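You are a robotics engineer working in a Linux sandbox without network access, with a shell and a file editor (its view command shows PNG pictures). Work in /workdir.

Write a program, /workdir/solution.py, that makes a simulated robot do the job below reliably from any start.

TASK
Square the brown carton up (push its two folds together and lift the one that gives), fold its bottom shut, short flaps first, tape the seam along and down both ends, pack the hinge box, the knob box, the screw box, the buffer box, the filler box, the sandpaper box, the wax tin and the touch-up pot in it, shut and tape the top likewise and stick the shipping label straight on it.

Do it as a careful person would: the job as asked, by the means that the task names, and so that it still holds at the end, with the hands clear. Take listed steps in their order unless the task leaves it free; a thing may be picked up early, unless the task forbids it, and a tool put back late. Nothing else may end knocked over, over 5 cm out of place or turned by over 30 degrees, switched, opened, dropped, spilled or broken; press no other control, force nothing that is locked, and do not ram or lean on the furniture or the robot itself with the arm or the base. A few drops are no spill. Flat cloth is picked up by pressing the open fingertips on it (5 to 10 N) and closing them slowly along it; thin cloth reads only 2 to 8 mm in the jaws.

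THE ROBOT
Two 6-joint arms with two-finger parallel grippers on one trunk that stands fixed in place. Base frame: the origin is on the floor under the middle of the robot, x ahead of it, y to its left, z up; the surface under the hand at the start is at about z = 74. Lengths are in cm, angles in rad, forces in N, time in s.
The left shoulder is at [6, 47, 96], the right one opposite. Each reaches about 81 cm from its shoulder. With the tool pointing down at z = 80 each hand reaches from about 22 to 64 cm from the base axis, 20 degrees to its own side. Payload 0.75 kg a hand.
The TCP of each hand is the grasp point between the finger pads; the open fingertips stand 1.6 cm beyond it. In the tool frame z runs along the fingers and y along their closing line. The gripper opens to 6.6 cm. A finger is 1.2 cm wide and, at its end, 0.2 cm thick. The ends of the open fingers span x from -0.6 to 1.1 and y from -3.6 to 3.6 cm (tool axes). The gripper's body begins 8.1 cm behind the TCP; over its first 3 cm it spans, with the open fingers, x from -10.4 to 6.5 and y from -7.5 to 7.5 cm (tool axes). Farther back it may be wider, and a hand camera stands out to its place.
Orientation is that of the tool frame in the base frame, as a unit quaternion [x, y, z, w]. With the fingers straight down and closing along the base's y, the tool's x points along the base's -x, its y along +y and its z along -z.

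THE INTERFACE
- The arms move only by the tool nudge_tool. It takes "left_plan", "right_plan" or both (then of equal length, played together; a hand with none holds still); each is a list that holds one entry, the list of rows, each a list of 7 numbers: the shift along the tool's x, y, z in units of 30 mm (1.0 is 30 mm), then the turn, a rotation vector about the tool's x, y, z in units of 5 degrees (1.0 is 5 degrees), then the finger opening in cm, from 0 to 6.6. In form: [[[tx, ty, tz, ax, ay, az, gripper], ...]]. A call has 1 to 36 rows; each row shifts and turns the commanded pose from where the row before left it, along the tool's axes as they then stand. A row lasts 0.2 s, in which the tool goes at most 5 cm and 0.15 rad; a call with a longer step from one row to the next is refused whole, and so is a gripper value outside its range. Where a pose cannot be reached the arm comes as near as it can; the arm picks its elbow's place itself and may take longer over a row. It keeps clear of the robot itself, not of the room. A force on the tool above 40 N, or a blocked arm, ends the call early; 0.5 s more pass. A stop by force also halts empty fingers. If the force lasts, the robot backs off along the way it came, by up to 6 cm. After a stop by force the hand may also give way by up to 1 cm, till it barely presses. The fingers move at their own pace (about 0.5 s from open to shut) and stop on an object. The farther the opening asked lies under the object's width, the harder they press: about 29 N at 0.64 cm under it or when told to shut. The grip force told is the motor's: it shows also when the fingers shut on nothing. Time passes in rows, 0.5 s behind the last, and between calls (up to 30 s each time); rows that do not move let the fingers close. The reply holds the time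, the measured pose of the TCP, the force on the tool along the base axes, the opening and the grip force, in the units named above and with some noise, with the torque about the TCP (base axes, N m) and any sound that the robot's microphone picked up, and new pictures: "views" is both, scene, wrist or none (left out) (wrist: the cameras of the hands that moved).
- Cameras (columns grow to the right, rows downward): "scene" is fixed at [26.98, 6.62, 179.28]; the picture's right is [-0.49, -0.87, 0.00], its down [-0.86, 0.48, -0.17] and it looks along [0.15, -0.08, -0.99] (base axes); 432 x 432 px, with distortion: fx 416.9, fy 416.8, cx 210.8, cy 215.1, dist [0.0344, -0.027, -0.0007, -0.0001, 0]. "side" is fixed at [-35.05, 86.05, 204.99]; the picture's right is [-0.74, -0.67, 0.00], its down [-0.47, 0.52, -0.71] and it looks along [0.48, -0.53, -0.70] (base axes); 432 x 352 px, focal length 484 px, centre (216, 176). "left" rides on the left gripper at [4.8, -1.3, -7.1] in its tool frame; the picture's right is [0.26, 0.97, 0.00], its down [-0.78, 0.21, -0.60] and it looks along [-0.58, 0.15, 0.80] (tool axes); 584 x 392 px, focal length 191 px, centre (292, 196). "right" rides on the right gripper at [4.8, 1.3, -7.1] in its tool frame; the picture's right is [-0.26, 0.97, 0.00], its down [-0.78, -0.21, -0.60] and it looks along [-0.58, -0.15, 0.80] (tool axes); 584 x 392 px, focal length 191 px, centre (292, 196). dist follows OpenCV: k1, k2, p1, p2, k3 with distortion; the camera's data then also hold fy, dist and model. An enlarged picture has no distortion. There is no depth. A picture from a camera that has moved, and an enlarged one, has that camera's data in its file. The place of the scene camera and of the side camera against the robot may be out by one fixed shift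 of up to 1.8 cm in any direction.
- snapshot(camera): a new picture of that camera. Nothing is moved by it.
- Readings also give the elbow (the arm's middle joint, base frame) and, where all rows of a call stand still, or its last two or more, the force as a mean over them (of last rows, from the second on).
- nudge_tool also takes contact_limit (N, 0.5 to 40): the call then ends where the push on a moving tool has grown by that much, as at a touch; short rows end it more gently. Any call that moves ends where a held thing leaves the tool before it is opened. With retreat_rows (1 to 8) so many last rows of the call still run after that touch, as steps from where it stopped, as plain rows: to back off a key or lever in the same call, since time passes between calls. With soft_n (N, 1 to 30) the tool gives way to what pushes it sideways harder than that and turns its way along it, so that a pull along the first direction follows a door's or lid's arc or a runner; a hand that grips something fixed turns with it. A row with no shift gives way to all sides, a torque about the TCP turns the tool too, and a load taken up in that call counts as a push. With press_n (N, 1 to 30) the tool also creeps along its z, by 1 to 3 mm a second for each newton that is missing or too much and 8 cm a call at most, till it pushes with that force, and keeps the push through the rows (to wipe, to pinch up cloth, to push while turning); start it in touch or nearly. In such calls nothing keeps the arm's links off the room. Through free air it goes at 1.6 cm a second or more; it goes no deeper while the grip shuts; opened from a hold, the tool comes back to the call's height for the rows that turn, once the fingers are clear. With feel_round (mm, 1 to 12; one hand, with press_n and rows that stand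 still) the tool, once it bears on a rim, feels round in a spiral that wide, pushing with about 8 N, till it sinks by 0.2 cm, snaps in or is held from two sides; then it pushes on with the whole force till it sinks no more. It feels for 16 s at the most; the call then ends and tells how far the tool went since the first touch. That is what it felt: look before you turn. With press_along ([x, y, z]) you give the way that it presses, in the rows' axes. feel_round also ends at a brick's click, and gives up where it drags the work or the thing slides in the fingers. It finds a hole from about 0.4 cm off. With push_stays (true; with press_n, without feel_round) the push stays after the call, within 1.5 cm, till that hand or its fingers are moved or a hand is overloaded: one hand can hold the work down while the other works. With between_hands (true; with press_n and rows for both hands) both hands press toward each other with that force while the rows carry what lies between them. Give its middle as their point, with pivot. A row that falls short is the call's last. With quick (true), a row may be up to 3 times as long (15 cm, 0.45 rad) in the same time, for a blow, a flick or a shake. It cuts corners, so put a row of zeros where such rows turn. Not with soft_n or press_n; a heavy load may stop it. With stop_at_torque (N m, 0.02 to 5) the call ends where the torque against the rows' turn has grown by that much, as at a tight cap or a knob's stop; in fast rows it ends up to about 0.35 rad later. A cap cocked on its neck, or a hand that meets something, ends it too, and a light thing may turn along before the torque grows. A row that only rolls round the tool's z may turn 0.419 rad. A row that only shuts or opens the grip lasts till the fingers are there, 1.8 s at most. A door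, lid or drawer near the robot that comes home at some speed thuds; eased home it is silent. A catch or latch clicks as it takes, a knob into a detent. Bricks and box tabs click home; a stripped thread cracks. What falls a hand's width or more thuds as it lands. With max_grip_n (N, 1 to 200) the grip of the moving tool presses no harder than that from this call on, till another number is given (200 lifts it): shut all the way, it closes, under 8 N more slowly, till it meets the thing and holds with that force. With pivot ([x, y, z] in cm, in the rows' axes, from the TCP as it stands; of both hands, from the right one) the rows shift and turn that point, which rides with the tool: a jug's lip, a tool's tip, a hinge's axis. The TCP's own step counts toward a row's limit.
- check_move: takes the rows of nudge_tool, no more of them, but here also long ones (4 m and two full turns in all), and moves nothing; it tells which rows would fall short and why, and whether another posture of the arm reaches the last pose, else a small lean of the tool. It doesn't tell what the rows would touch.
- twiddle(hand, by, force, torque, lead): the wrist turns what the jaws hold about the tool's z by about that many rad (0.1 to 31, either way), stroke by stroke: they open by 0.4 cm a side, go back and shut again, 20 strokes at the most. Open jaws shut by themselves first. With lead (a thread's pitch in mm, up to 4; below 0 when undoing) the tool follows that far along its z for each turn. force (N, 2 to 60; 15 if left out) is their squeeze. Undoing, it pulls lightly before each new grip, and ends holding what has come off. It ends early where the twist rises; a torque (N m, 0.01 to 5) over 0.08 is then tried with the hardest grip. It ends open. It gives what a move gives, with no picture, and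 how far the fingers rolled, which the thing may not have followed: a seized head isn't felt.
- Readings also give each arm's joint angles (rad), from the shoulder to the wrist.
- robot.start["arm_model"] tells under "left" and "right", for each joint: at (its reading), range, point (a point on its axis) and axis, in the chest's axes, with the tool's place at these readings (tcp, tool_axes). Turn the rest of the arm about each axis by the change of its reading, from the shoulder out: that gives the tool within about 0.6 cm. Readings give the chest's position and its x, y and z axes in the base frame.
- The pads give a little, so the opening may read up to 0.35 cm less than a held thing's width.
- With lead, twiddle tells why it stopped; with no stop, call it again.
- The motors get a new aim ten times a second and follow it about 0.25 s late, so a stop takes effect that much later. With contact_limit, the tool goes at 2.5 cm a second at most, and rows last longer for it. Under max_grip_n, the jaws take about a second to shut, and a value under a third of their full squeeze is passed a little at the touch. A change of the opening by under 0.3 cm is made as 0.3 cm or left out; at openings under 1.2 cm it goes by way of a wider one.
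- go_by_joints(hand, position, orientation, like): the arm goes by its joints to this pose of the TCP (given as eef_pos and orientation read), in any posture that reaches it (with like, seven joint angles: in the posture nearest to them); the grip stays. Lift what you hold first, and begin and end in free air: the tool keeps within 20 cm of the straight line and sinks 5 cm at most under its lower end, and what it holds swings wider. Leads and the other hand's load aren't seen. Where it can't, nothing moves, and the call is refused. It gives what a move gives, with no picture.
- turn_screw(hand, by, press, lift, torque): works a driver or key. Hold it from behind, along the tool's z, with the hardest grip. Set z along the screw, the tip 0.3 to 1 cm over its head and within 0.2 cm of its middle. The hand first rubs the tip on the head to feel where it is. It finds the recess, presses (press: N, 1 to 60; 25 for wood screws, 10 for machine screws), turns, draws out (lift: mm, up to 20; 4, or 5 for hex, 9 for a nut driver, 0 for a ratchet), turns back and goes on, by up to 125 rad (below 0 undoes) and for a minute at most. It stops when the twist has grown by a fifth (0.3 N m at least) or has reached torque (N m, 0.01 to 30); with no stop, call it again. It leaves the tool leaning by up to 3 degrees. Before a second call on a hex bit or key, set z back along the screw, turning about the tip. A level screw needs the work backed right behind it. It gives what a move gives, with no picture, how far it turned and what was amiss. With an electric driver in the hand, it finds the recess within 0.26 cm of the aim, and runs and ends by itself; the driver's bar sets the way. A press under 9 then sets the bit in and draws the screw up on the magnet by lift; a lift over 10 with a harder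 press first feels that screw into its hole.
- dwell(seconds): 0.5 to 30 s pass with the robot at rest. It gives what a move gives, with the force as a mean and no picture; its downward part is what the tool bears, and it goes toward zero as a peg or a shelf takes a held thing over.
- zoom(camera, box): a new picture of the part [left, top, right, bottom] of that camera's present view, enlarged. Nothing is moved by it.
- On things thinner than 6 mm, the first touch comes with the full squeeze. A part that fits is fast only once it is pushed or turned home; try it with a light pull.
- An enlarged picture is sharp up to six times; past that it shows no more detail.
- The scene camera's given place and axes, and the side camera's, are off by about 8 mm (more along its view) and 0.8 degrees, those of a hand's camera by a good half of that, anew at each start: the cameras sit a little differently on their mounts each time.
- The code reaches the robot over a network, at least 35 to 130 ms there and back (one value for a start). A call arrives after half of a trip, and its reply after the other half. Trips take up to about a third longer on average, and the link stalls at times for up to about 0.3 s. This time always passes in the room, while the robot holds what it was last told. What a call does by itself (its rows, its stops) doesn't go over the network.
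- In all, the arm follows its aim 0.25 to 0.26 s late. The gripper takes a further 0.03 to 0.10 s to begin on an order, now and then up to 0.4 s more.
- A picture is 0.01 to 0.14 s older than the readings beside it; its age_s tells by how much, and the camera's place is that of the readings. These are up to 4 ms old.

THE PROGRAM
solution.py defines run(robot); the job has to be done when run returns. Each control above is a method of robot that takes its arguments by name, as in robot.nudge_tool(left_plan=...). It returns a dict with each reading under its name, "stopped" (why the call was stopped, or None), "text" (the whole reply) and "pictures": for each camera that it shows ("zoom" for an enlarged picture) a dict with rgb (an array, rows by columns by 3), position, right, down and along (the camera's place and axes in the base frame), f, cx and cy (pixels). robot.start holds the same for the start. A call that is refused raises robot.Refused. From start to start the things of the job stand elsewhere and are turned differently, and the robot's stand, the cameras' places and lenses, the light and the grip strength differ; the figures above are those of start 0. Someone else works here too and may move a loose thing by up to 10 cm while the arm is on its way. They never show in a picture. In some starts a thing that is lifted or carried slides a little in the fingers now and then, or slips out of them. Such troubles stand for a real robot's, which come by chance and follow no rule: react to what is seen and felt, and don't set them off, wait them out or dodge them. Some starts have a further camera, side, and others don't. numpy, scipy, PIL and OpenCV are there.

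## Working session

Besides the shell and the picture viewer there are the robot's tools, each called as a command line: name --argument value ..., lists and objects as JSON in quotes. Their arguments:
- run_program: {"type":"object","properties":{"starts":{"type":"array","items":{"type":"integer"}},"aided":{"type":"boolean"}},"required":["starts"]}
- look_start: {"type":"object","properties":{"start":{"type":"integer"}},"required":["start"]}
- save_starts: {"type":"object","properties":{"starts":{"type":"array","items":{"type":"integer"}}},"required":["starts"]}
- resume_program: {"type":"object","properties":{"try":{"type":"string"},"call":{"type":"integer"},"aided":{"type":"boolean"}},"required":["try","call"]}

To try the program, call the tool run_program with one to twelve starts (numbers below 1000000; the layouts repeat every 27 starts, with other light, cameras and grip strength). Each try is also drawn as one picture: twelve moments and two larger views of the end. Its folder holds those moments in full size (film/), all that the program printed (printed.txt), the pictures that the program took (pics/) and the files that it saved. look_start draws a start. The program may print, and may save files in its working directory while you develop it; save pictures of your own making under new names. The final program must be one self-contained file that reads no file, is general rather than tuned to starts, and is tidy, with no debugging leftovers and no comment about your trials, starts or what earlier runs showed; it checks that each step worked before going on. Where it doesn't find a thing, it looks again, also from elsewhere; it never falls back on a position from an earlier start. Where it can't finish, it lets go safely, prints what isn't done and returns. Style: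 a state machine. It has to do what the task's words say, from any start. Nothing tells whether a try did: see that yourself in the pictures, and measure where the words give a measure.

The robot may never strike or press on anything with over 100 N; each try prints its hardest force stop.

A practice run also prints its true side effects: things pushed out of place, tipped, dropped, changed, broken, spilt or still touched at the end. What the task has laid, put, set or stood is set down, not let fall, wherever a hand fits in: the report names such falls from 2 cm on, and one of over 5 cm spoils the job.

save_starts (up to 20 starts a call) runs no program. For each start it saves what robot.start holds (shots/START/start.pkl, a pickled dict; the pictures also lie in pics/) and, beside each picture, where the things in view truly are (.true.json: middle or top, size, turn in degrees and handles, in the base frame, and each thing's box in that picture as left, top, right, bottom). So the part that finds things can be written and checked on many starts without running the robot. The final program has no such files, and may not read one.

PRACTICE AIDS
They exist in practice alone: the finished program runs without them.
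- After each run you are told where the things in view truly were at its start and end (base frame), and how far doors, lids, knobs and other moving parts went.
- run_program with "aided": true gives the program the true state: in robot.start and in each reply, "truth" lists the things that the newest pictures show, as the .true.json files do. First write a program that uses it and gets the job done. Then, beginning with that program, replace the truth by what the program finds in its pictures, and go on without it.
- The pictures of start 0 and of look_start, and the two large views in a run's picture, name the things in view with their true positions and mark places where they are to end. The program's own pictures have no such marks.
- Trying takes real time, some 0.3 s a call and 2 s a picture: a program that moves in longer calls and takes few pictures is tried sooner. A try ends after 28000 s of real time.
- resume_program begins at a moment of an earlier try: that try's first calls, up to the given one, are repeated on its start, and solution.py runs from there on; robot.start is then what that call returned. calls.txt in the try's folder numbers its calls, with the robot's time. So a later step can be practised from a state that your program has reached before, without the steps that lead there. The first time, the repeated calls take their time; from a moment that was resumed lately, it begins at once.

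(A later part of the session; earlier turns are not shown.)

```bash
cd /workdir; cat src/e_job.py
```

```text
# ---------------------------------------------------------------- hands and eyes

FOUND = 0.35


class Worker:
    """Knows what stands where, looks again when needed, and moves the arms clear of it all."""

    def __init__(self, robot):
        self.robot, self.motion = robot, Motion(robot)
        self.arms = self.motion.arms
        self.blank, self.gun, self.label, self.items = Blank(), Gun(), Label(), make_items()
        self.on_bench = [self.blank, self.gun, self.label, *self.items.values()]
        self.fixed, self.packed = [STAND, MAST], {}
        self.carton = self.clutter = None

    def obstacles(self, *without):
        things = [thing for thing in (*self.on_bench, self.carton) if thing is not None and thing not in without]
        blocks = self.fixed + [block for thing in things for block in thing.blocks()]
        if self.carton not in without:
            blocks += [Block.around(name, self.carton.foot @ pose, self.items[name].shapes[0] * vec(0.6, 0.4, 0.7))
                       for name, pose in self.packed.items()]
        return blocks

    def go(self, **options):
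        stopped = self.motion.move(**options)
        if stopped:
            raise Trouble(stopped)

    def push(self, speed=1.0, **options):
        self.go(speed=speed, free=False, **options)

    def approach(self, **goals):
        """Goes straight to these poses, or as near as the robot's own body allows."""
        for _ in range(3):
            stopped = self.motion.move(**goals)
            if not stopped:
                return
            if "robot's body" not in stopped:
                raise Trouble(stopped)

    def jaws(self, **openings):
        if self.motion.jaws(rows=4, **openings):
            self.motion.jaws(rows=3, **openings)

    def travel(self, hand, pose, grip=None, posture=0):
        """Goes to the pose by a free way; tries again if the wrist does not come over into that posture."""
        arm, other = self.arms[hand], self.arms[LEFT if hand == RIGHT else RIGHT]
        arm.grip = arm.grip if grip is None else grip
        for _ in range(3):
            path = route(arm, postures(hand, pose)[0][posture], self.obstacles() + arm_blocks(other) + [BENCH_TOP])
            stopped = self.motion.trace({hand: path}, free=arm.load is None)
            if stopped and "out of reach" not in stopped:
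                raise Trouble(stopped)
            if not stopped and np.abs(arm.joints - arm.aim).max() < 45:
                break
            arm.aim = arm.joints.copy()
        else:
            raise NoWay(f"the {hand} hand does not get there")
        if arm.load is None:
            self.motion.settle(hand, within=1.5, tries=1)

    def park(self, *hands):
        for hand in hands:
            if self.arms[hand].goal.gap(PARKED[hand])[0] > 1:
                self.travel(hand, PARKED[hand], OPEN)

    def draw_back(self, hand):
        """Takes the hand out of a tight place by the freest short way."""
        arm, obstacles = self.arms[hand], self.obstacles() + [BENCH_TOP]

        def room(pose):
            q = inverse(hand, pose, arm.q)
            return clearance(arm_points(hand, q, arm.grip, arm.load), obstacles) + min(slack(q), (q[2] - 45) / 4, 0)

        for _ in range(3):
            here = arm.pose
            if room(here) < 2.5:
                ways = [here.ahead(-back) + up * EZ + inward * unit(shoulder(hand) - here.p)
                        for back, up, inward in ((0, 6, 0), (3, 4, 0), (5, 1, 0), (0, 5, 2.5))]
                self.motion.move(**{hand: max(ways, key=lambda pose: room(pose) + room(here.toward(pose, 0.5)))}, speed=1.5, free=False)

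    def snap(self, hand):
        return View(self.arms[hand], self.robot.snapshot(camera=hand)["pictures"][hand])

    def see(self, *hands):
        """New views of these hands' cameras; follows up loose things that have left their places."""
        views = [self.snap(hand) for hand in hands]
        for thing in self.on_bench:
            middle = thing.pose @ (thing.mark + patch(-1, 1, -1, 1))
            if any((view.colour_at(middle) == BENCH).mean() > 0.7 for view in views):
                self.search(thing, views, thing.pose.p)
        return views

    def look_at(self, hand, target, eyes):
        other = self.arms[LEFT if hand == RIGHT else RIGHT]
        merit, pose = vantage(self.arms[hand], target, eyes, self.obstacles() + arm_blocks(other) + [BENCH_TOP])
        if merit < 0:
            return []
        try:
            self.travel(hand, pose, OPEN)
        except NoWay:
            return []
        return self.see(hand)

    def search(self, thing, views, near=None):
        others = [other for other in self.on_bench if other.pose and other not in (thing, self.blank) and thing is not self.blank]
        pose, match = find_thing(views, thing, others, near)
        if match > FOUND:
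            thing.pose = pose
        return match > FOUND

    def follow(self, thing, views):
        """Measures the thing anew in these views; tells whether they show it near its place."""
        pose, match = refit(views, thing)
        if match > FOUND + 0.1 and pose.gap(thing.pose)[0] < 2.5:
            thing.pose = pose
            return True
        return self.search(thing, views, thing.pose.p)

    def locate(self, thing, views=()):
        """Finds the thing: in these views, else from above its last place, else all over the bench."""
        views = list(views)
        if views and self.follow(thing, views):
            return
        free = [hand for hand in SIDE if self.arms[hand].load is None]
        target = thing.pose @ thing.mark
        for hand in sorted(free, key=lambda hand: np.linalg.norm(shoulder(hand) - target)):
            views += self.look_at(hand, target, eyes_above(hand, target, 32))
            self.park(hand)
            if self.follow(thing, views):
                return
        for hand, x, y in product(free, (35, 55), (35, 10, -15)):
            target = vec(x, -y * SIDE[hand], TABLE)
            views += self.look_at(hand, target, eyes_above(hand, target, 34))
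            if y == -15:
                self.park(hand)
        if not self.search(thing, views):
            raise Trouble(f"the {thing.name} is nowhere to be seen")

    def view_carton(self, hands, leans):
        target = self.carton.points().mean(axis=0)
        views = []
        for hand, lean in product(hands, leans):
            home = heading(shoulder(hand) - target)
            views += self.look_at(hand, target, [target + rz(home + aside) @ ry(lean) @ EZ * distance
                                                 for aside in (-25, 0, 25) for distance in (34, 38)])
        return views

    def measure_carton(self, *guesses, hands=tuple(SIDE), loose=(12, 12, 12, 12)):
        """Looks at the carton, which should be about like one of the guesses."""
        self.carton = guesses[0]
        views = self.view_carton(hands, (28, 52))
        found, match = fit_carton(views, guesses, loose)
        if match < 0.68:
            views += self.view_carton(hands, (40, 65))
            found, match = fit_carton(views, [near for guess in guesses for near in guess.around()], loose)
        if match < 0.58:
            raise Trouble("the carton does not look as it should")
        self.carton = found
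        return views

    def holds(self, hand, least, most):
        return least < self.arms[hand].opening < most

    def bears_down(self, hand, cm=0.55):
        """Whether something holds the hand so far over its goal."""
        return (self.arms[hand].pose.p - self.arms[hand].goal.p)[2] > cm


class Taping:
    """Leads the gun's roller over the carton and presses the tape on centimetre by centimetre. It leaves the roll
    audibly, a length of 2 cm at a time, and only where the roller presses on the seam."""

    def __init__(self, worker):
        self.worker, self.top, self.heard, self.arm = worker, worker.carton.top, worker.motion.heard, worker.arms[RIGHT]
        self.seat, self.hanging, self.skew = np.zeros(4), GUN_HANGING, 0
        self.aside, self.deeper, self.trim = 0.0, 0.0, 0.4 * EZ
        self.lengths, self.silent, self.misses, self.broken, self.down = 0, 2, 0, False, 0.0
        self.heard.clear()

    def tool(self, point, lean):
        return gun_at(self.top, point + self.aside * EX + self.trim, lean, self.skew) @ self.hanging

    def lead(self, *way, speed=1.4):
        """Moves the roller through steps of point and lean."""
        self.worker.push(right=[self.tool(vec(*point), lean) for point, lean in way], speed=speed, spin=5)

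    def watch(self):
        """Follows the gun as it swings in the fingers; tells whether the camera shows it there."""
        seat, match = fit_held_gun(self.worker.snap(RIGHT), self.seat)
        if match > 0.4:
            self.seat, self.hanging = seat, self.hanging.toward(held_gun(*seat[:3]).inv(), 0.8)
            self.arm.load = self.hanging.inv() @ GUN
        return match > 0.4

    def roller(self, gun):
        """Where the roller is in the carton's top frame, given the gun in the tool's frame."""
        return self.top.inv() @ self.arm.pose @ gun @ ROLLER

    def correct(self, point, share):
        """Trims the commands by this share of what the roller is off the point."""
        self.trim = np.clip(self.trim + share * (point + self.aside * EX - self.roller(self.hanging.inv())), -2.2, 2.2)

    def press(self, stretch, cm):
        """Presses the roller on so far along the stretch; tells whether a length came off the roll."""
        part = cm / np.linalg.norm(stretch.last - stretch.first)
        point = stretch.first + (stretch.last - stretch.first) * part
        lean = np.interp(part, np.linspace(0, 1, len(stretch.leans)), stretch.leans)
        eased, pressed = point + 0.3 * stretch.normal, point - stretch.normal * stretch.depth * (1 + self.deeper)
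        for _ in range(3):
            self.lead((eased, lean), (eased, lean), (pressed, lean), speed=1.5)
            if not cm or self.firm_up(stretch) < 0.45 or self.heard["rip"]:
                break
        self.correct(point, 0.5 * (stretch.normal == 0))
        self.watch()
        if self.heard["snap"]:
            self.broken |= self.lengths > 1 and self.down < 1.3
            self.lengths *= self.lengths > 1
        if self.heard["rip"] and stretch is FAR_END:
            self.down = max(self.down, self.depth())
        self.lengths += bool(self.heard["rip"])
        self.silent = 0 if self.heard["rip"] else self.silent + 1
        self.heard.clear()
        return self.silent == 0

    def firm_up(self, stretch):
        """Trims the commands so that the roller presses as hard as it should; returns what give the hand lacked."""
        if stretch.give is None:
            return 0
        lack = stretch.give + 0.8 * self.deeper - (self.arm.pose.p - self.arm.goal.p) @ self.top.R @ stretch.normal
        self.trim = np.clip(self.trim - 0.7 * np.clip(lack, -0.5, 1) * stretch.normal, -1.6, 2.2)
        return lack

    def seek(self, stretch, cm):
        """Presses harder and to both sides till the tape sticks."""
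        aside, deeper = self.aside, self.deeper
        for shift, more in stretch.retries:
            self.aside, self.deeper = aside + shift, max(deeper, more)
            if self.press(stretch, cm):
                self.misses = 0
                return True
        self.aside, self.deeper, self.silent, self.misses = aside, deeper, 0, self.misses + 1
        if self.misses > 2 and stretch is not FAR_END:
            raise Trouble("the tape does not stick")
        return False

    def depth(self):
        """How far under the carton's top the roller is."""
        return -self.roller(held_gun(*self.seat))[2]

    def lay(self, stretch, halfway=None):
        """Tapes the stretch, going back where a length is overdue; returns how many lengths it has laid there."""
        length, cm, before = round(np.linalg.norm(stretch.last - stretch.first)), 0, self.lengths
        self.aside, self.deeper = self.aside / 2, 0
        self.lead((stretch.first + 1.2 * stretch.normal, stretch.leans[0]))
        self.correct(stretch.first + 1.2 * stretch.normal, 0.7)
        while cm <= length:
            if halfway and cm > 9:
                halfway = halfway()
            if not self.press(stretch, cm) and self.silent > 2:
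                back = max(cm - 1, 0)
                cm = back if self.seek(stretch, back) else cm
            if stretch is FAR_END and cm and (self.down > 3.2 or self.depth() > 4.7):
                break
            cm += 1
        else:
            if self.lengths < stretch.lengths and self.silent:
                self.seek(stretch, length + 0.4)
        return self.lengths - before

    def climb(self):
        """Lifts the roller over the near edge, and higher if the edge holds it back."""
        for rise in (0, 3):
            self.lead(((0, -14.8 - rise / 2, rise - 0.5), -18), ((0, -14.5 - rise / 3, rise + 3.3), -10),
                      (SEAM.first + (1.2 + rise) * EZ, SEAM.leans[0]))
            if self.arm.torque @ self.top.R[:, 0] > -0.3:
                return

    def tear_off(self):
        """Tips the blade onto the tape till it parts."""
        for lean in (50, 43, 36, 29, 22):
            self.lead(((0.5, 12.4, -2.8), lean), speed=0.8)
            if self.heard["snap"]:
                return


# ---------------------------------------------------------------- the job

STEPS = ("squaring the carton", "shutting the bottom", "taping the bottom", "turning the carton over",
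         "packing", "shutting the top", "taping the top", "labelling")


class Job(Worker):
    """The state machine: each state is a method that does one step, checks it and names the next state."""

    def __init__(self, robot):
        super().__init__(robot)
        self.work = self.packing = self.gun_home = self.taken = self.label_style = None
        self.filled, self.moved, self.lost, self.passes, self.balked = set(), set(), [], Counter(), Counter()
        self.undone = list(STEPS)

    def step(self, name):
        return name.format("top" if self.carton.stance == UPRIGHT else "bottom")

    def tick(self, name):
        self.undone = [step for step in self.undone if step != self.step(name)]

    def untick(self, name):
        self.undone = [step for step in STEPS if step in self.undone or step == self.step(name)]

    def survey(self):
        """Calibrates the arms by their cameras and finds everything on the bench."""
        views = []
        for rise, aside in ((0, 0), (4, 10), (8, -10)):
            for poses in SURVEY:
                goals = {hand: postures(hand, Pose(pose.p + rise * EZ, rz(aside * SIDE[hand]) @ pose.R))[0][0]
                         for hand, pose in zip(SIDE, poses)}
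                self.motion.swing(**goals, views="wrist")
                views += [View(arm, self.motion.reply["pictures"][hand]) for hand, arm in self.arms.items()]
            calibration = Calibration(views)
            missing = [thing.name for thing in self.on_bench if not self.search(thing, views)]
< truncated lines 325-656 >
...cate(self.gun, self.see(RIGHT))
        if max(self.gun.pose.gap(planned)[0] - 2, self.gun.pose.gap(planned)[1] - 8) > 0:
            return "fetch_gun"
        grasp = self.gun.pose @ grip
        self.travel(RIGHT, grasp + 6 * EZ, 5)
        self.motion.settle(RIGHT)
        self.go(right=grasp, speed=1.2)
        self.motion.jaws(rows=7, right=0, max_grip_n=14)
        if not self.holds(RIGHT, 1.6, 3):
            raise Trouble("the fingers missed the tape gun")
        self.on_bench.remove(self.gun)
        self.taken = self.gun, RIGHT, self.gun_home @ grip
        arm.load = GUN_HANGING.inv() @ GUN
        self.push(right=[grasp + self.gun.pose.R @ vec(-4, 0, up) for up in (12, 18)], speed=1.2)
        self.motion.jaws(rows=4, right=0, max_grip_n=200)
        return "tape"

    def tape(self):
        """Rolls the tape up one end wall, along the seam and down the other, and tears it off on the blade."""
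        top, left, gun = self.carton.top, self.arms[LEFT], Taping(self)
        self.travel(RIGHT, gun.tool(vec(0, -9, 9), 5))
        if not gun.watch() or abs(gun.seat[2]) > 11:
            return "return_gun"
        self.travel(LEFT, seam_holder(top, 10), OPEN)
        self.push(left=seam_holder(top, -1.8))
        self.travel(RIGHT, gun.tool(vec(0, -16.5, 0), -20))
        near = gun.lay(NEAR_END)
        gun.climb()

        def make_way():
            self.go(left=[left.goal + 5 * EZ, left.goal + top.R @ vec(3.5, 2, 7), long_pusher(top, LEFT, 90, 3, 3)])
            self.push(left=long_pusher(top, LEFT, 90, -2.8, 3))

        gun.lay(SEAM, make_way)
        gun.skew = plan_skew(top, gun.hanging)
        gun.lead(((0.2, 11.5, 2.8), 22), ((0.4, 14.8, 2.5), 50))
        gun.lay(FAR_END)
        self.passes[self.carton.stance] += 1
        if near and gun.down > 1.3 and not gun.broken and gun.lengths >= FAR_END.lengths - self.passes[self.carton.stance]:
            self.tick("taping the {}")
        self.carton = self.carton.folded(90, 90, 90, 90)
        gun.tear_off()
        gun.lead(((0, 16, -3.5), 25), ((0, 16, 4), 20))
        self.push(left=[left.goal + 5 * EZ, left.goal + vec(-3, 16, 14)], right=[gun.tool(vec(0, 8, 6), 10)], speed=3)
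        return "return_gun"

    def return_gun(self):
        """Lays the gun back; it turns level again as it comes down."""
        self.park(LEFT)
        grasp = self.taken[2]
        self.travel(RIGHT, grasp + 17 * EZ)
        self.push(right=[grasp + 11.5 * EZ, grasp])
        self.arms[RIGHT].load = self.taken = None
        self.jaws(right=5)
        self.gun.pose = self.gun_home
        self.on_bench.append(self.gun)
        self.push(right=grasp + 13 * EZ, speed=2.5)
        self.locate(self.gun, self.see(RIGHT))
        return "check_seam"

    def check_seam(self):
        self.measure_carton(self.carton.folded(90, 90, 88, 88), self.carton.folded(90, 90, 50, 50), loose=(0, 0, 12, 12))
        if min(self.carton.flaps[2:]) < 62:
            self.untick("taping the {}")
        if self.step("taping the {}") in self.undone:
            return self.next_fold()
        self.carton = self.carton.folded(90, 90, 90, 90)
        return "turn_over" if self.carton.stance == BOTTOM_UP else "take_label"

    def turn_over(self):
        """Squeezes the carton between both hands, turns it upright and sets it down for packing."""
        self.make_room()
        left, right = self.arms.values()
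        bottom, goal, middle, out = self.carton.top @ Pose(R=ry(180)), self.packing, Pose((0, 0, 6.5)), -0.9

        def carry(*steps, **options):
            nonlocal out
            way = [squeezers(pose, out, *style) for pose, *style in steps]
            self.push(**{hand: [poses[hand] for poses in way] for hand in SIDE}, **options)
            strain = np.linalg.norm(left.tip - right.tip) - np.linalg.norm(left.goal.ahead(TIP).p - right.goal.ahead(TIP).p)
            out += np.clip((self.squeeze() - 18) / 60 + (strain - 2.1) / 4, -0.4, 0.4)

        for hand, pose in squeezers(bottom, 2.2, 1).items():
            self.travel(hand, pose + 8 * EZ, 5)
        self.approach(**squeezers(bottom, 1.4, 1))
        self.motion.settle(LEFT, RIGHT)
        for _ in range(2):
            carry((bottom, 1), speed=0.8)
        lifted = bottom @ middle + 1.8 * EZ
        swung = Pose((*goal.p[:2], lifted.p[2]), goal.R @ ry(180))
        high = Pose((*goal.p[:2], TABLE + 20), swung.R)
        carry((lifted @ middle.inv(), 1))
        for parts in np.linspace(0.1, 1, 10).reshape(2, -1):
            carry(*[(lifted.toward(swung, part) @ middle.inv(), 1 - part) for part in parts], speed=1.5, spin=5)
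        carry((high @ middle.inv(),), speed=1.5)
        self.carton = Carton(UPRIGHT, *goal.p[:2], heading(goal.R[:, 0]))
        for angles in np.arange(10, 181, 10).reshape(2, -1):
            carry(*[(high @ Pose(R=ry(angle)) @ middle.inv(),) for angle in angles], speed=3)
        carry((goal + 6.5 * EZ,), speed=1.5)
        for parts in np.linspace(1 / 6, 1, 6).reshape(2, -1):
            carry(*[(goal + (6.5 - 4.5 * part) * EZ, 0, part) for part in parts], speed=1.5, spin=4)
        sag = (left.pose.p - left.goal.p + right.pose.p - right.goal.p) / 2
        carry((goal + (0.3 * EZ - sag), 0, 1), speed=0.8)
        self.push(**squeezers(goal, 1.8, 0, 1), speed=0.8)
        self.go(**squeezers(goal + 12 * EZ, 7, 0, 1))
        self.measure_carton(self.carton)
        self.tick("turning the carton over")
        return "pack"

    def squeeze(self):
        left, right = self.arms.values()
        return (left.force - right.force) @ unit(left.tip - right.tip) / 2

    def vacancies(self):
        """The free slots, hardest to reach first, each with the items that it can take now and their places."""
        free = [slot for slot in SLOTS if slot not in self.filled]
        spare_ends = sum(slot.end != 0 for slot in free) - sum(name not in self.packed for name in LONG_FLATS)
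        for slot in [slot for slot in free if not slot.base] or free:
            for item in (self.items[name] for name in slot.names if name not in self.packed):
                if slot.base:
                    x, y, _ = self.packed[slot.base].p - slot.x * EX
                    place = 0.95 * slot.x + np.clip(x, -1.5, 1.5), np.clip(y, -1.2, 1.2), FLOOR + self.items[slot.base].height
                    yield slot, item, place
                elif item.name not in SHORT_FLATS or spare_ends:
                    yield slot, item, (slot.x, slot.end * (11.1 - item.length / 2), FLOOR)

    def pack(self):
        """Packs the next item that can be taken and stowed well, or makes one easier to take."""
        if len(self.packed) == len(self.items):
            self.tick("packing")
            self.measure_carton(self.carton)
            return "fold_short"
        plans, picks = [], {}
        for slot, item, place in self.vacancies():
            obstacles = self.obstacles(item)
            picks[item] = picks[item] if item in picks else pick_options(item, obstacles)
            merit, pick, style = plan_packing(item, picks[item], self.carton.foot, place, obstacles)
            plans.append((merit - 2 * self.balked[item.name, slot], pick, style, item, slot, place))
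            if plans[-1][0] > 2.5:
                break
        merit, pick, style, item, slot, place = max(plans, key=lambda plan: plan[0])
        fresh = set(picks) - self.moved
        if merit < 0.5 and fresh or pick is None:
            self.moved.add(self.set_aside(fresh or picks))
        elif self.pick(item, *pick):
            self.balked[item.name, slot] += 1
            self.stow(item, pick, place, style)
            self.filled.add(slot)
            self.check_stowed(item, pick.hand)
        return "pack"

    def stow(self, item, pick, place, style):
        hand, foot = pick.hand, self.carton.foot
        over, inside, release = way_into(foot, hand, place, in_slot(foot, item, place, *style) @ item_grip(item, pick.pitch))
        self.travel(hand, over)
        self.push(**{hand: inside}, speed=2)
        if self.arms[hand].pose.gap(self.arms[hand].goal)[0] > 1.6:
            self.push(**{hand: over}, speed=2)
            raise Trouble(f"the {item.name} does not go in")
        self.motion.settle(hand)
        self.lower(hand, release + 0.3 * EZ)
        self.let_go(item, hand, 1.2)
        item.pose = foot @ Pose(place, rz(90))
        self.packed[item.name] = foot.inv() @ item.pose
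        self.push(**{hand: [inside, over]}, speed=2)

    def check_stowed(self, item, hand):
        """Looks where the item has come to stand; if that is far from its place, the carton may have shifted."""
        pose, match = refit(self.see(hand), item)
        if match < FOUND or pose.gap(item.pose)[0] > 1.8:
            self.measure_carton(self.carton)
        if match > FOUND:
            self.packed[item.name] = self.carton.foot.inv() @ pose

    def take_label(self):
        """Pinches the label's free end and lifts it off the feeder."""
        self.park(LEFT)
        target = self.label.pose @ self.label.mark
        self.locate(self.label, self.look_at(RIGHT, target, eyes_above(RIGHT, target, 20)))
        feeder = self.label.blocks()[:1]
        swing, pitch, facing = plan_label(self.label.pose, self.carton.top, self.obstacles(self.label, self.carton) + feeder,
                                          self.carton.blocks())[1]
        near, pinch, *away = label_way(self.label.pose + FEEDER_HIGH * EZ, swing, pitch)
        self.travel(RIGHT, near + 6 * EZ, 2.5, 1)
        self.go(right=near, speed=2)
        self.motion.settle(RIGHT)
        self.go(right=pinch, speed=1)
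        self.jaws(right=0)
        self.push(right=pinch + 1.5 * EZ, speed=0.6)
        self.push(right=away, speed=1.2)
        self.on_bench.remove(self.label)
        self.fixed += feeder
        self.label_style = swing, facing
        return "lay_label"

    def lay_label(self):
        """Lowers the label's drooping far end onto the top and lays the rest after it. The left hand holds it
        down while the right fingers, to which it sticks, are drawn off."""
        swing, facing = self.label_style

        def tool(*step):
            return label_tool(label_place(self.carton.top, facing), swing, *step)

        self.arms[RIGHT].load = label_tool(Pose(), swing, 0).inv() @ patch(-LABEL_LONG, LABEL_LONG, -LABEL_WIDE, LABEL_WIDE)
        self.travel(RIGHT, tool(*LABEL_OVER), posture=1)
        self.arms[RIGHT].load = None
        self.motion.settle(RIGHT)
        self.see(RIGHT)
        self.push(right=[tool(*step) for step in LABEL_WAY[:2]], speed=1.2)
        self.push(right=[tool(*step) for step in LABEL_WAY[2:]], speed=0.6, spin=3)
        merit, pin = plan_pinning(label_place(self.carton.top, facing), self.obstacles(self.carton) + arm_blocks(self.arms[RIGHT]))
        if merit > 0:
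            self.travel(LEFT, pin + 5 * EZ, 0)
            self.push(left=pin + -1.2 * EZ)
        self.arms[RIGHT].grip = 1.4
        self.motion.move(right=[tool(25, 1.1)] * 3, free=False)
        self.push(right=tool(*LABEL_OFF[0]), speed=0.5)
        self.push(right=[tool(*step) for step in LABEL_OFF[1:]], speed=1.5)
        if merit > 0:
            self.push(left=pin + 7 * EZ, speed=2)
        return "press_label"

    def press_label(self):
        """Presses the label down from end to end and looks that it lies straight."""
        top = self.carton.top
        sheet = self.find_laid_label()
        self.park(LEFT)
        dabs = [sheet @ tip_at((x, 0, 0), axes(-EZ, sheet.R.T @ top.R @ -EX)) for x in (4, 0, -4)]
        self.travel(RIGHT, dabs[0] + 5 * EZ, 2.6)
        for dab in dabs:
            self.go(right=dab + 1.5 * EZ, speed=2)
            self.push(right=[dab + -1.1 * EZ] * 3, speed=0.8)
            self.push(right=dab + 1.5 * EZ)
        self.go(right=dabs[-1] + 8 * EZ)
        if abs(wrap(heading((top.inv() @ self.find_laid_label()).R[:, 1]), 90)) > 10:
            raise Trouble("the label lies askew")
        self.tick("labelling")
        return "finish"

    def find_laid_label(self):
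        laid, target = Label(), self.carton.top @ vec(3, 0, 0)
        laid.pose = label_place(self.carton.top, 1) + -FEEDER_HIGH * EZ
        pose, match = refit(self.look_at(LEFT, target, eyes_above(LEFT, target, 26)), laid)
        if match < FOUND:
            self.on_bench.append(self.label)
            self.label_style = None
            raise Trouble("the label is not on the carton")
        return pose + FEEDER_HIGH * EZ

    def finish(self):
        self.park(RIGHT, LEFT)
        return "done"

    def holder(self):
        """The hand that holds something, if any; notes a thing that has slipped out as lost."""
        if self.taken:
            thing, hand, _ = self.taken
            if self.holds(hand, 1.2, OPEN):
                return hand
            thing.pose = on_table(*self.arms[hand].tip[:2], thing.yaw)
            self.arms[hand].load = self.taken = None
            self.on_bench.append(thing)
            self.lost.append(thing)
        return None

    def unhand(self):
        """Lays back what a hand still holds and takes both hands clear."""
        holder = self.holder()
        free = [hand for hand in SIDE if hand != holder]
        self.jaws(**{hand: np.clip(round(self.arms[hand].opening + 1.2, 1), 3, OPEN) for hand in free}, max_grip_n=200)
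        for hand in SIDE:
            self.draw_back(hand)
        self.park(*free)
        if self.holder():
            thing, holder, grasp = self.taken
            if thing is self.gun:
                self.return_gun()
            else:
                self.put_down(thing, holder, grasp, thing.pose)
        self.park(*SIDE)

    def recover(self):
        """After trouble: frees the hands and finds out anew where things are."""
        if self.clutter is None:
            return "survey"
        self.unhand()
        while self.lost:
            self.locate(self.lost[0])
            self.lost.pop(0)
        if self.carton is not None:
            return "assess"
        self.locate(self.blank)
        return "clear"

    def give_up(self):
        """Lets go safely."""
        if self.clutter is not None:
            self.unhand()
        return "done"


MOST_VISITS = {"survey": 2, "clear": 12, "pack": 40, "assess": 16, "recover": 14, "fold_short": 8, "give_up": 3}


def run(robot):
    job, state, visits = Job(robot), "survey", Counter()
    while state != "done":
        visits[state] += 1
        if visits[state] > MOST_VISITS.get(state, 6):
            state = "done" if state == "give_up" else "give_up"
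            continue
        try:
            state = getattr(job, state)()
        except (Trouble, robot.Refused) as trouble:
            print(f"{state}: {trouble}")
            state = state if state == "give_up" else "recover"
    print("Not done: " + ", ".join(job.undone) if job.undone else "The carton is packed, sealed and labelled.")
```

```bash
cd /workdir; sed -n 324,658p src/e_job.py
```

```text
            missing = [thing.name for thing in self.on_bench if not self.search(thing, views)]
            if calibration.agreeing > 300 and not missing:
                calibration.lower(np.median([seeming_rise(views, item) for item in self.items.values()]))
                missing = [thing.name for thing in self.on_bench if not self.follow(thing, views)]
                if not missing:
                    break
        else:
            raise Trouble("the cameras do not show " + (", ".join(missing) or "enough"))
        self.clutter = Clutter(views, self.on_bench)
        self.fixed.append(self.clutter)
        self.choose_workplace()
        return "clear"

    def choose_workplace(self):
        """The carton is taped and packed where both arms reach best, as far as the bench's edge allows."""
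        edge = 35 - self.clutter.margin(np.array([(35, -6, TABLE)]))[0]
        ahead = np.clip(edge - 23.5, 0, 3)
        self.work, self.packing = on_table(max(35.8, 35.3 + ahead), -9, 56), on_table(33 + ahead / 6, -5 + ahead / 3, 8)
        self.gun_home = self.gun.pose

    def clear(self):
        """Sets aside the goods that are in the way and slides the flat carton to where there is room to square it."""
        busy = needed_room(self.work, self.packing)
        goods = [item for item in self.items.values() if clearance(busy, item.blocks()) > 0.9]
        plan = plan_squaring(self.blank.pose, 0, self.obstacles(self.blank, *self.items.values()), goods, True)[1]
        self.make_room(plan.room())
        if plan.blank.gap(self.blank.pose)[0] < 1.5:
            return "open_up"
        hand, (first, last) = plan_sliding(self.blank.pose, plan.blank, self.obstacles(self.blank))
        self.park(LEFT if hand == RIGHT else RIGHT)
        self.travel(hand, first + 7 * EZ, 5)
        self.push(**{hand: [first + 2.5 * EZ, first, last, last + 3 * EZ]})
        self.blank.pose = plan.blank
        self.go(**{hand: last + 16 * EZ})
        self.locate(self.blank, self.see(hand))
        return "clear"

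    def make_room(self, *more):
        busy = np.vstack([needed_room(self.work, self.packing), *more])
        for _ in range(10):
            blocking = [item for item in self.items.values() if item in self.on_bench and clearance(busy, item.blocks()) < 0.9]
            if not blocking:
                return
            self.set_aside(blocking, *more)

    def set_aside(self, items, *busy):
        """Moves the one of these items that is best to take to a free place."""
        busy = np.vstack([needed_room(self.work, self.packing), *busy, self.gun_home @ patch(-22, 12, -12, 9),
                          self.label.pose @ patch(-20, 0, -7, 7)])
        if self.blank in self.on_bench:
            busy = np.vstack([busy, self.blank.pose @ patch(-16, 16, FOLD_C - 8, FOLD_A + 4)])
        plans = [(plan_setting_aside(item, busy, self.clutter, self.obstacles(item)), item) for item in items]
        (_, pick, place), item = max(plans, key=lambda plan: plan[0][0])
        if pick is None:
            self.drag(items)
        elif self.pick(item, *pick):
            self.put_down(item, pick.hand, place @ item_grip(item, pick.pitch), place)
            return item

    def drag(self, items):
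        """Draws one of these items, which no hand can take where they stand, into the open."""
        plans = [(*plan_dragging(item, self.obstacles(item), self.balked), item) for item in items]
        merit, hand, style, way, item = max(plans, key=lambda plan: plan[0])
        if merit < 0:
            self.lost.append(item)
            raise Trouble(f"the {item.name} is out of reach")
        planned = item.pose
        if self.hover(item, hand, way[0], 1.4):
            before = item.pose
            above, first, last = (pose + (before.p - planned.p) for pose in way)
            self.push(**{hand: [first, last]}, speed=0.8)
            item.pose += last.p - first.p
            self.push(**{hand: above + (last.p - first.p)}, speed=2)
            self.locate(item, self.see(hand))
            if item.pose.gap(before)[0] < 1:
                self.balked[(item.name, *style)] += 1
                raise Trouble(f"the {item.name} does not slide")

    def hover(self, item, hand, pose, grip):
        """Brings the hand over the item and measures it from there; tells whether it still stands as it did."""
        planned = item.pose
        self.park(LEFT if hand == RIGHT else RIGHT)
        self.travel(hand, pose, grip)
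        self.motion.settle(hand)
        self.locate(item, self.see(hand))
        if item.round:
            item.pose = Pose(item.pose.p, planned.R)
        cm, degrees = item.pose.gap(planned)
        if cm > 1.5 or degrees > 10:
            return False
        if self.arms[hand].goal.gap(pose)[0] > 1:
            self.travel(hand, pose, grip)
            self.motion.settle(hand)
        return True

    def pick(self, item, hand, pitch, yaw, lean):
        """Takes the item up; tells False if it is not where the plan had it."""
        arm, grip, planned = self.arms[hand], item_grip(item, pitch, yaw, lean), item.pose
        if not self.hover(item, hand, planned @ grip + HOVER * EZ, wide_for(item, 2.2 + abs(wrap(yaw, 90)) / 20 * (not item.round))):
            return False
        grasp = item.pose @ grip
        self.go(**{hand: [grasp + 4.5 * EZ, grasp]}, speed=1.3)
        self.motion.settle(hand, tries=1)
        self.jaws(**{hand: 0})
        if not self.holds(hand, item.width - 0.9, max(item.width, item.length if item.length < 6 else 0) + 0.6):
            raise Trouble(f"the fingers missed the {item.name}")
        self.on_bench.remove(item)
        self.taken = item, hand, grasp
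        arm.load = item_grip(item, pitch).inv() @ item.shapes[0]
        self.push(**{hand: grasp + HOVER * EZ}, speed=1.5)
        return True

    def lower(self, hand, release):
        """Goes down to the release, or till the load stands, as it may have slid in the fingers."""
        self.push(**{hand: release + 3 * EZ}, speed=1.5)
        self.motion.move(**{hand: release}, speed=0.5, free=False, contact_limit=22)

    def let_go(self, item, hand, spare):
        if not self.holds(hand, item.width - 1.2, OPEN):
            raise Trouble(f"the {item.name} slipped out")
        self.arms[hand].load = self.taken = None
        self.jaws(**{hand: wide_for(item, spare)})

    def put_down(self, item, hand, release, place):
        self.travel(hand, release + HOVER * EZ)
        self.motion.settle(hand)
        self.lower(hand, release + 0.1 * EZ)
        self.let_go(item, hand, 2.2)
        item.pose = place
        self.on_bench.append(item)
        self.push(**{hand: release + HOVER * EZ}, speed=2)
        self.locate(item, self.see(hand))

    def meet_folds(self, plan):
        self.travel(RIGHT, plan.lead_way()[0], 0)
        self.travel(LEFT, plan.stop_way()[0], 0)
        self.motion.settle(LEFT, RIGHT)

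    def feel_bench(self, poses):
        """Lowers the fingertips at these poses till the bench holds them back; returns their heights."""
        self.push(**{hand: pose + 2 * EZ for hand, pose in poses.items()}, speed=1.5)
        sinking = dict(poses)
        for depth in (0.1, 0.4, 0.7):
            self.push(**{hand: pose + -depth * EZ for hand, pose in sinking.items()}, speed=0.5)
            sinking = {hand: pose for hand, pose in sinking.items()
                       if self.arms[hand].force[2] + 30 * (self.arms[hand].pose.p - self.arms[hand].goal.p)[2] < 24}
            if not sinking:
                break
        return {hand: self.arms[hand].tip[2] for hand in poses}

    def open_up(self):
        """Pushes the flat carton's two folds together and lifts the right one, which gives."""
        planned = self.blank.pose
        plan = plan_squaring(planned, 0, self.obstacles(self.blank))[1]
        self.meet_folds(plan)
        self.locate(self.blank, self.see(LEFT, RIGHT))
        if max(self.blank.pose.gap(planned)[0] - 1.5, self.blank.pose.gap(planned)[1] - 4) > 0:
            return "clear"
        plan.blank = self.blank.pose
        beside = {LEFT: plan.stop_way()[1], RIGHT: plan.lead_way()[1]}
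        bench = self.feel_bench(beside)
        for lower, higher in ((0, 0), (0, 0.12), (0.1, -0.1), (-0.1, 0.05), (0.15, 0.2)):
            if self.gives(plan, {LEFT: bench[LEFT] + plan.CREASES[LEFT] - lower, RIGHT: bench[RIGHT] + plan.CREASES[RIGHT] + higher}):
                self.on_bench.remove(self.blank)
                return self.bend(plan, 30)
        self.push(**{hand: pose + 7 * EZ for hand, pose in beside.items()}, speed=2)
        raise Trouble("the flat carton does not give")

    def gives(self, plan, heights):
        """Squeezes the folds with the fingertips at these heights and lifts; lets go again unless the folds come closer."""
        left, right = self.arms.values()
        plan.heights = {hand: height - TABLE for hand, height in heights.items()}
        for out in (1.3, 0.9, 0.6, 0.3, 0):
            self.push(left=plan.stop(0, out), right=plan.lead(0, out))
            for hand, arm in self.arms.items():
                plan.heights[hand] += 0.7 * (heights[hand] - arm.tip[2]) * (out < 1)
        plan.squeeze = force = 0
        while force < 19 and plan.squeeze < 1.8:
            plan.squeeze = min(plan.squeeze + np.clip((22 - force) / 22, 0.2, 0.7), 2)
            self.push(left=plan.stop(0), right=plan.lead(0), speed=0.5)
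            force = self.squeeze()
        flat, angles = np.linalg.norm(left.tip - right.tip), np.r_[1:9, 9:31:3]
        if flat > FOLD_A - FOLD_C - 1.2 and force > 8:
            self.push(left=list(map(plan.stop, angles)), right=list(map(plan.lead, angles)), speed=1.5)
            if np.linalg.norm(left.tip - right.tip) < flat - 0.8:
                return True
            self.push(left=list(map(plan.stop, angles[::-2])), right=list(map(plan.lead, angles[::-2])), speed=2)
        self.push(left=plan.stop(0, 1.6), right=plan.lead(0, 1.6))
        return False

    def square(self):
        """Pushes the folds of a carton that gapes already further together."""
        angle = 87 - self.carton.shear
        blank = self.carton.foot @ Pose((0, 2 * WIDE * sind(self.carton.shear), 0))
        plan = plan_squaring(blank, angle, self.obstacles(self.carton, *self.items.values()), self.items.values())[1]
        self.make_room(plan.room())
        self.meet_folds(plan)
        plan.heights[LEFT] += self.feel_bench({LEFT: plan.stop_way()[1]})[LEFT] - TABLE
        self.push(left=plan.stop(angle, 1.3), right=plan.lead_way()[1], speed=1.5)
        self.push(left=plan.stop(angle), right=plan.lead(angle), speed=0.6)
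        return self.bend(plan, angle)

    def bend(self, plan, angle):
        """Leads the fold so far past square that the carton stays square. Once the left hand has made way, only
        the right one's push from above keeps the carton from sliding; without that push the fold is let down again."""
        left, right = self.arms.values()
        angles = np.linspace(angle, plan.STOPPED, 18)
        self.carton = plan.carton(85, plan.LAST)
        self.push(left=list(map(plan.stop, angles)), right=list(map(plan.lead, angles)), speed=1.5)
        while plan.start and plan.lower < 1.5 and not self.bears_down(RIGHT):
            plan.lower += 0.5
            self.push(right=plan.lead(plan.STOPPED))
        if not self.bears_down(RIGHT):
            plan.reached, self.carton = plan.STOPPED, plan.carton(35, plan.LAST)
            self.push(right=[*map(plan.lead, np.linspace(plan.STOPPED, 35, 10)), plan.lead(28, 2)], speed=2)
            self.push(left=left.goal + plan.blank.R @ vec(0, 3, 9), right=right.goal.ahead(-9), speed=2)
            return "assess"
        self.push(left=[left.goal + plan.blank.R @ way for way in (vec(0, 1, 2), vec(0, 4, 9))], speed=2)
        self.park(LEFT)
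        self.push(right=list(map(plan.lead, np.linspace(plan.STOPPED, plan.LAST, 14))), speed=1.5)
        self.robot.dwell(seconds=7)
        plan.reached = plan.LAST
        self.push(right=[*map(plan.lead, np.linspace(plan.LAST, 84, 12)), plan.lead(84).ahead(-7)], speed=1.5)
        return "assess"

    def likely_cartons(self):
        """How the carton may lie or stand, given what is done."""
        last = self.carton
        if "taping the bottom" in self.undone and last.stance == LYING:
            return [last.sheared(shear) for shear in (last.shear, 10, 45, 80)]
        if "turning the carton over" in self.undone and "taping the bottom" not in self.undone:
            return [last]
        standing = [last, *(last.folded(short, short, long, long) for short, long in ((0, 0), (88, 0), (88, 50), (88, 88)))]
        if "shutting the bottom" in self.undone:
            return standing + [Carton(LYING, *last.values[:2], yaw) for yaw in (0, 45)]
        return standing

    def assess(self):
        """Looks how the carton lies or stands and picks the step that comes next."""
        self.measure_carton(*self.likely_cartons())
        carton, angle = self.carton, 90 - self.carton.shear
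        if carton.stance == LYING:
            if angle > 76:
                self.tick("squaring the carton")
                return "stand"
            if angle > 13:
                return "square"
            self.blank.pose, self.carton = carton.foot @ Pose((0, 2 * WIDE * cosd(angle), 0)), None
            self.on_bench.append(self.blank)
            return "clear"
        if carton.stance == BOTTOM_UP and "taping the bottom" not in self.undone:
            return "turn_over"
        if carton.stance == UPRIGHT:
            self.tick("turning the carton over")
            if "packing" in self.undone:
                return "pack"
            if "taping the top" not in self.undone:
                return "take_label" if self.label_style is None else "press_label"
        return self.next_fold()

    def next_fold(self):
        flaps, (cm, degrees) = self.carton.flaps, self.carton.foot.gap(self.work @ Pose(R=rz(-2.5)))
        if max(flaps[2:]) < 25 and (min(flaps[:2]) < 45 or cm > 2.5 or degrees > 5):
            return "fold_short"
        if min(flaps[2:]) < 33:
            return "fold_long"
        self.tick("shutting the {}")
        return "fetch_gun"

    def stand(self):
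        """Stands the carton bottom up."""
        self.make_room()
        self.park(RIGHT)
        plan = plan_standing(self.carton, self.work, self.obstacles(self.carton))[1]
        near, grasp = plan.approach()
        self.travel(LEFT, near, 4)
        self.motion.settle(LEFT)
        self.go(left=grasp, speed=1.5)
        self.jaws(left=0)
        self.carton = plan.goal
        carry = plan.carry()
        self.push(left=carry[0], speed=1.5)
        self.push(left=carry[1:], speed=2, spin=5)
        self.push(left=[plan.goal.top @ plan.held, plan.goal.top @ plan.pinch + -0.2 * EZ])
        self.jaws(left=3)
        self.push(left=self.arms[LEFT].goal.ahead(-6), speed=2)
        self.measure_carton(Carton(BOTTOM_UP, *plan.goal.values[:3], plan.carton.shear))
        return self.next_fold()

    def fold_short(self):
        """Folds both short flaps far in and, holding by them, moves the carton to where it is taped."""
        carton = self.carton
        for hand in SIDE:
            self.travel(hand, short_pusher(carton, hand, -3, 15), 6.4)
        self.go(**{hand: short_pusher(carton, hand, -2.5, 6) for hand in SIDE})
        self.push(**{hand: [short_pusher(carton, hand, *step, squared=ramp(k, 0, 6) * (hand == RIGHT))
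                            for k, step in enumerate(SHORT_ARC)] for hand in SIDE})
        for arm in self.arms.values():
            arm.grip = 4.5
        self.push(**{hand: short_pusher(carton, hand, 2.6, -4.3, 4.5, hand == RIGHT) for hand in SIDE})
        self.jaws(left=0, right=0)
        stance, first = carton.stance, carton.top
        self.carton = goal = Carton(stance, *self.work.p[:2], heading(self.work.R[:, 0]), 0, 85, 85, 0, 0)
        lift = 0.8 * EZ * (stance == BOTTOM_UP)
        tops = [first.toward(goal.top, part) + lift * (part < 1) for part in np.linspace(0.1, 1, 10)]
        self.push(**{hand: [top @ first.inv() @ arm.goal for top in tops] for hand, arm in self.arms.items()}, spin=3)
        self.robot.dwell(seconds=15 if stance == UPRIGHT else 4)
        self.jaws(left=5, right=5)
        self.push(**{hand: [arm.goal + 4 * EZ, arm.goal + goal.top.R @ vec(0, -3 * SIDE[hand], 15)]
                     for hand, arm in self.arms.items()}, speed=2)
        self.measure_carton(goal, goal.folded(20, 85, 0, 0), goal.folded(85, 20, 0, 0))
        return self.next_fold()

    def fold_long(self):
        """Creases both long flaps over the short ones."""
        top = self.carton.top
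        first = dict(zip((RIGHT, LEFT), np.clip(self.carton.flaps[2:], -15, 40)))
        for hand in SIDE:
            self.travel(hand, long_pusher(top, hand, first[hand], 3, shift=(0, -9 * SIDE[hand], 5)), 6.4)
        self.go(**{hand: long_pusher(top, hand, first[hand], 1.5) for hand in SIDE})
        self.push(**{hand: [long_pusher(top, hand, angle) for angle in np.linspace(first[hand], 95, 8)] for hand in SIDE}, speed=1.2)
        self.robot.dwell(seconds=10)
        self.push(**{hand: [*(long_pusher(top, hand, angle) for angle in (75, 60, 45)),
                            long_pusher(top, hand, 40, 1, shift=(0, -7 * SIDE[hand], 5))] for hand in SIDE}, speed=2)
        self.measure_carton(self.carton.folded(88, 88, 50, 50), loose=(0, 0, 12, 12))
        return self.next_fold()

    def fetch_gun(self):
        """Takes the tape gun by its handle, lightly at first, so that it swings till it hangs against the hand."""
        arm, planned = self.arms[RIGHT], self.gun.pose
        grip = plan_gun_grip(planned, self.gun_home, self.obstacles(self.gun))
        self.travel(RIGHT, planned @ grip + 13 * EZ, 5)
        self.locate(self.gun, self.see(RIGHT))
        if max(self.gun.pose.gap(planned)[0] - 2, self.gun.pose.gap(planned)[1] - 8) > 0:
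            return "fetch_gun"
```

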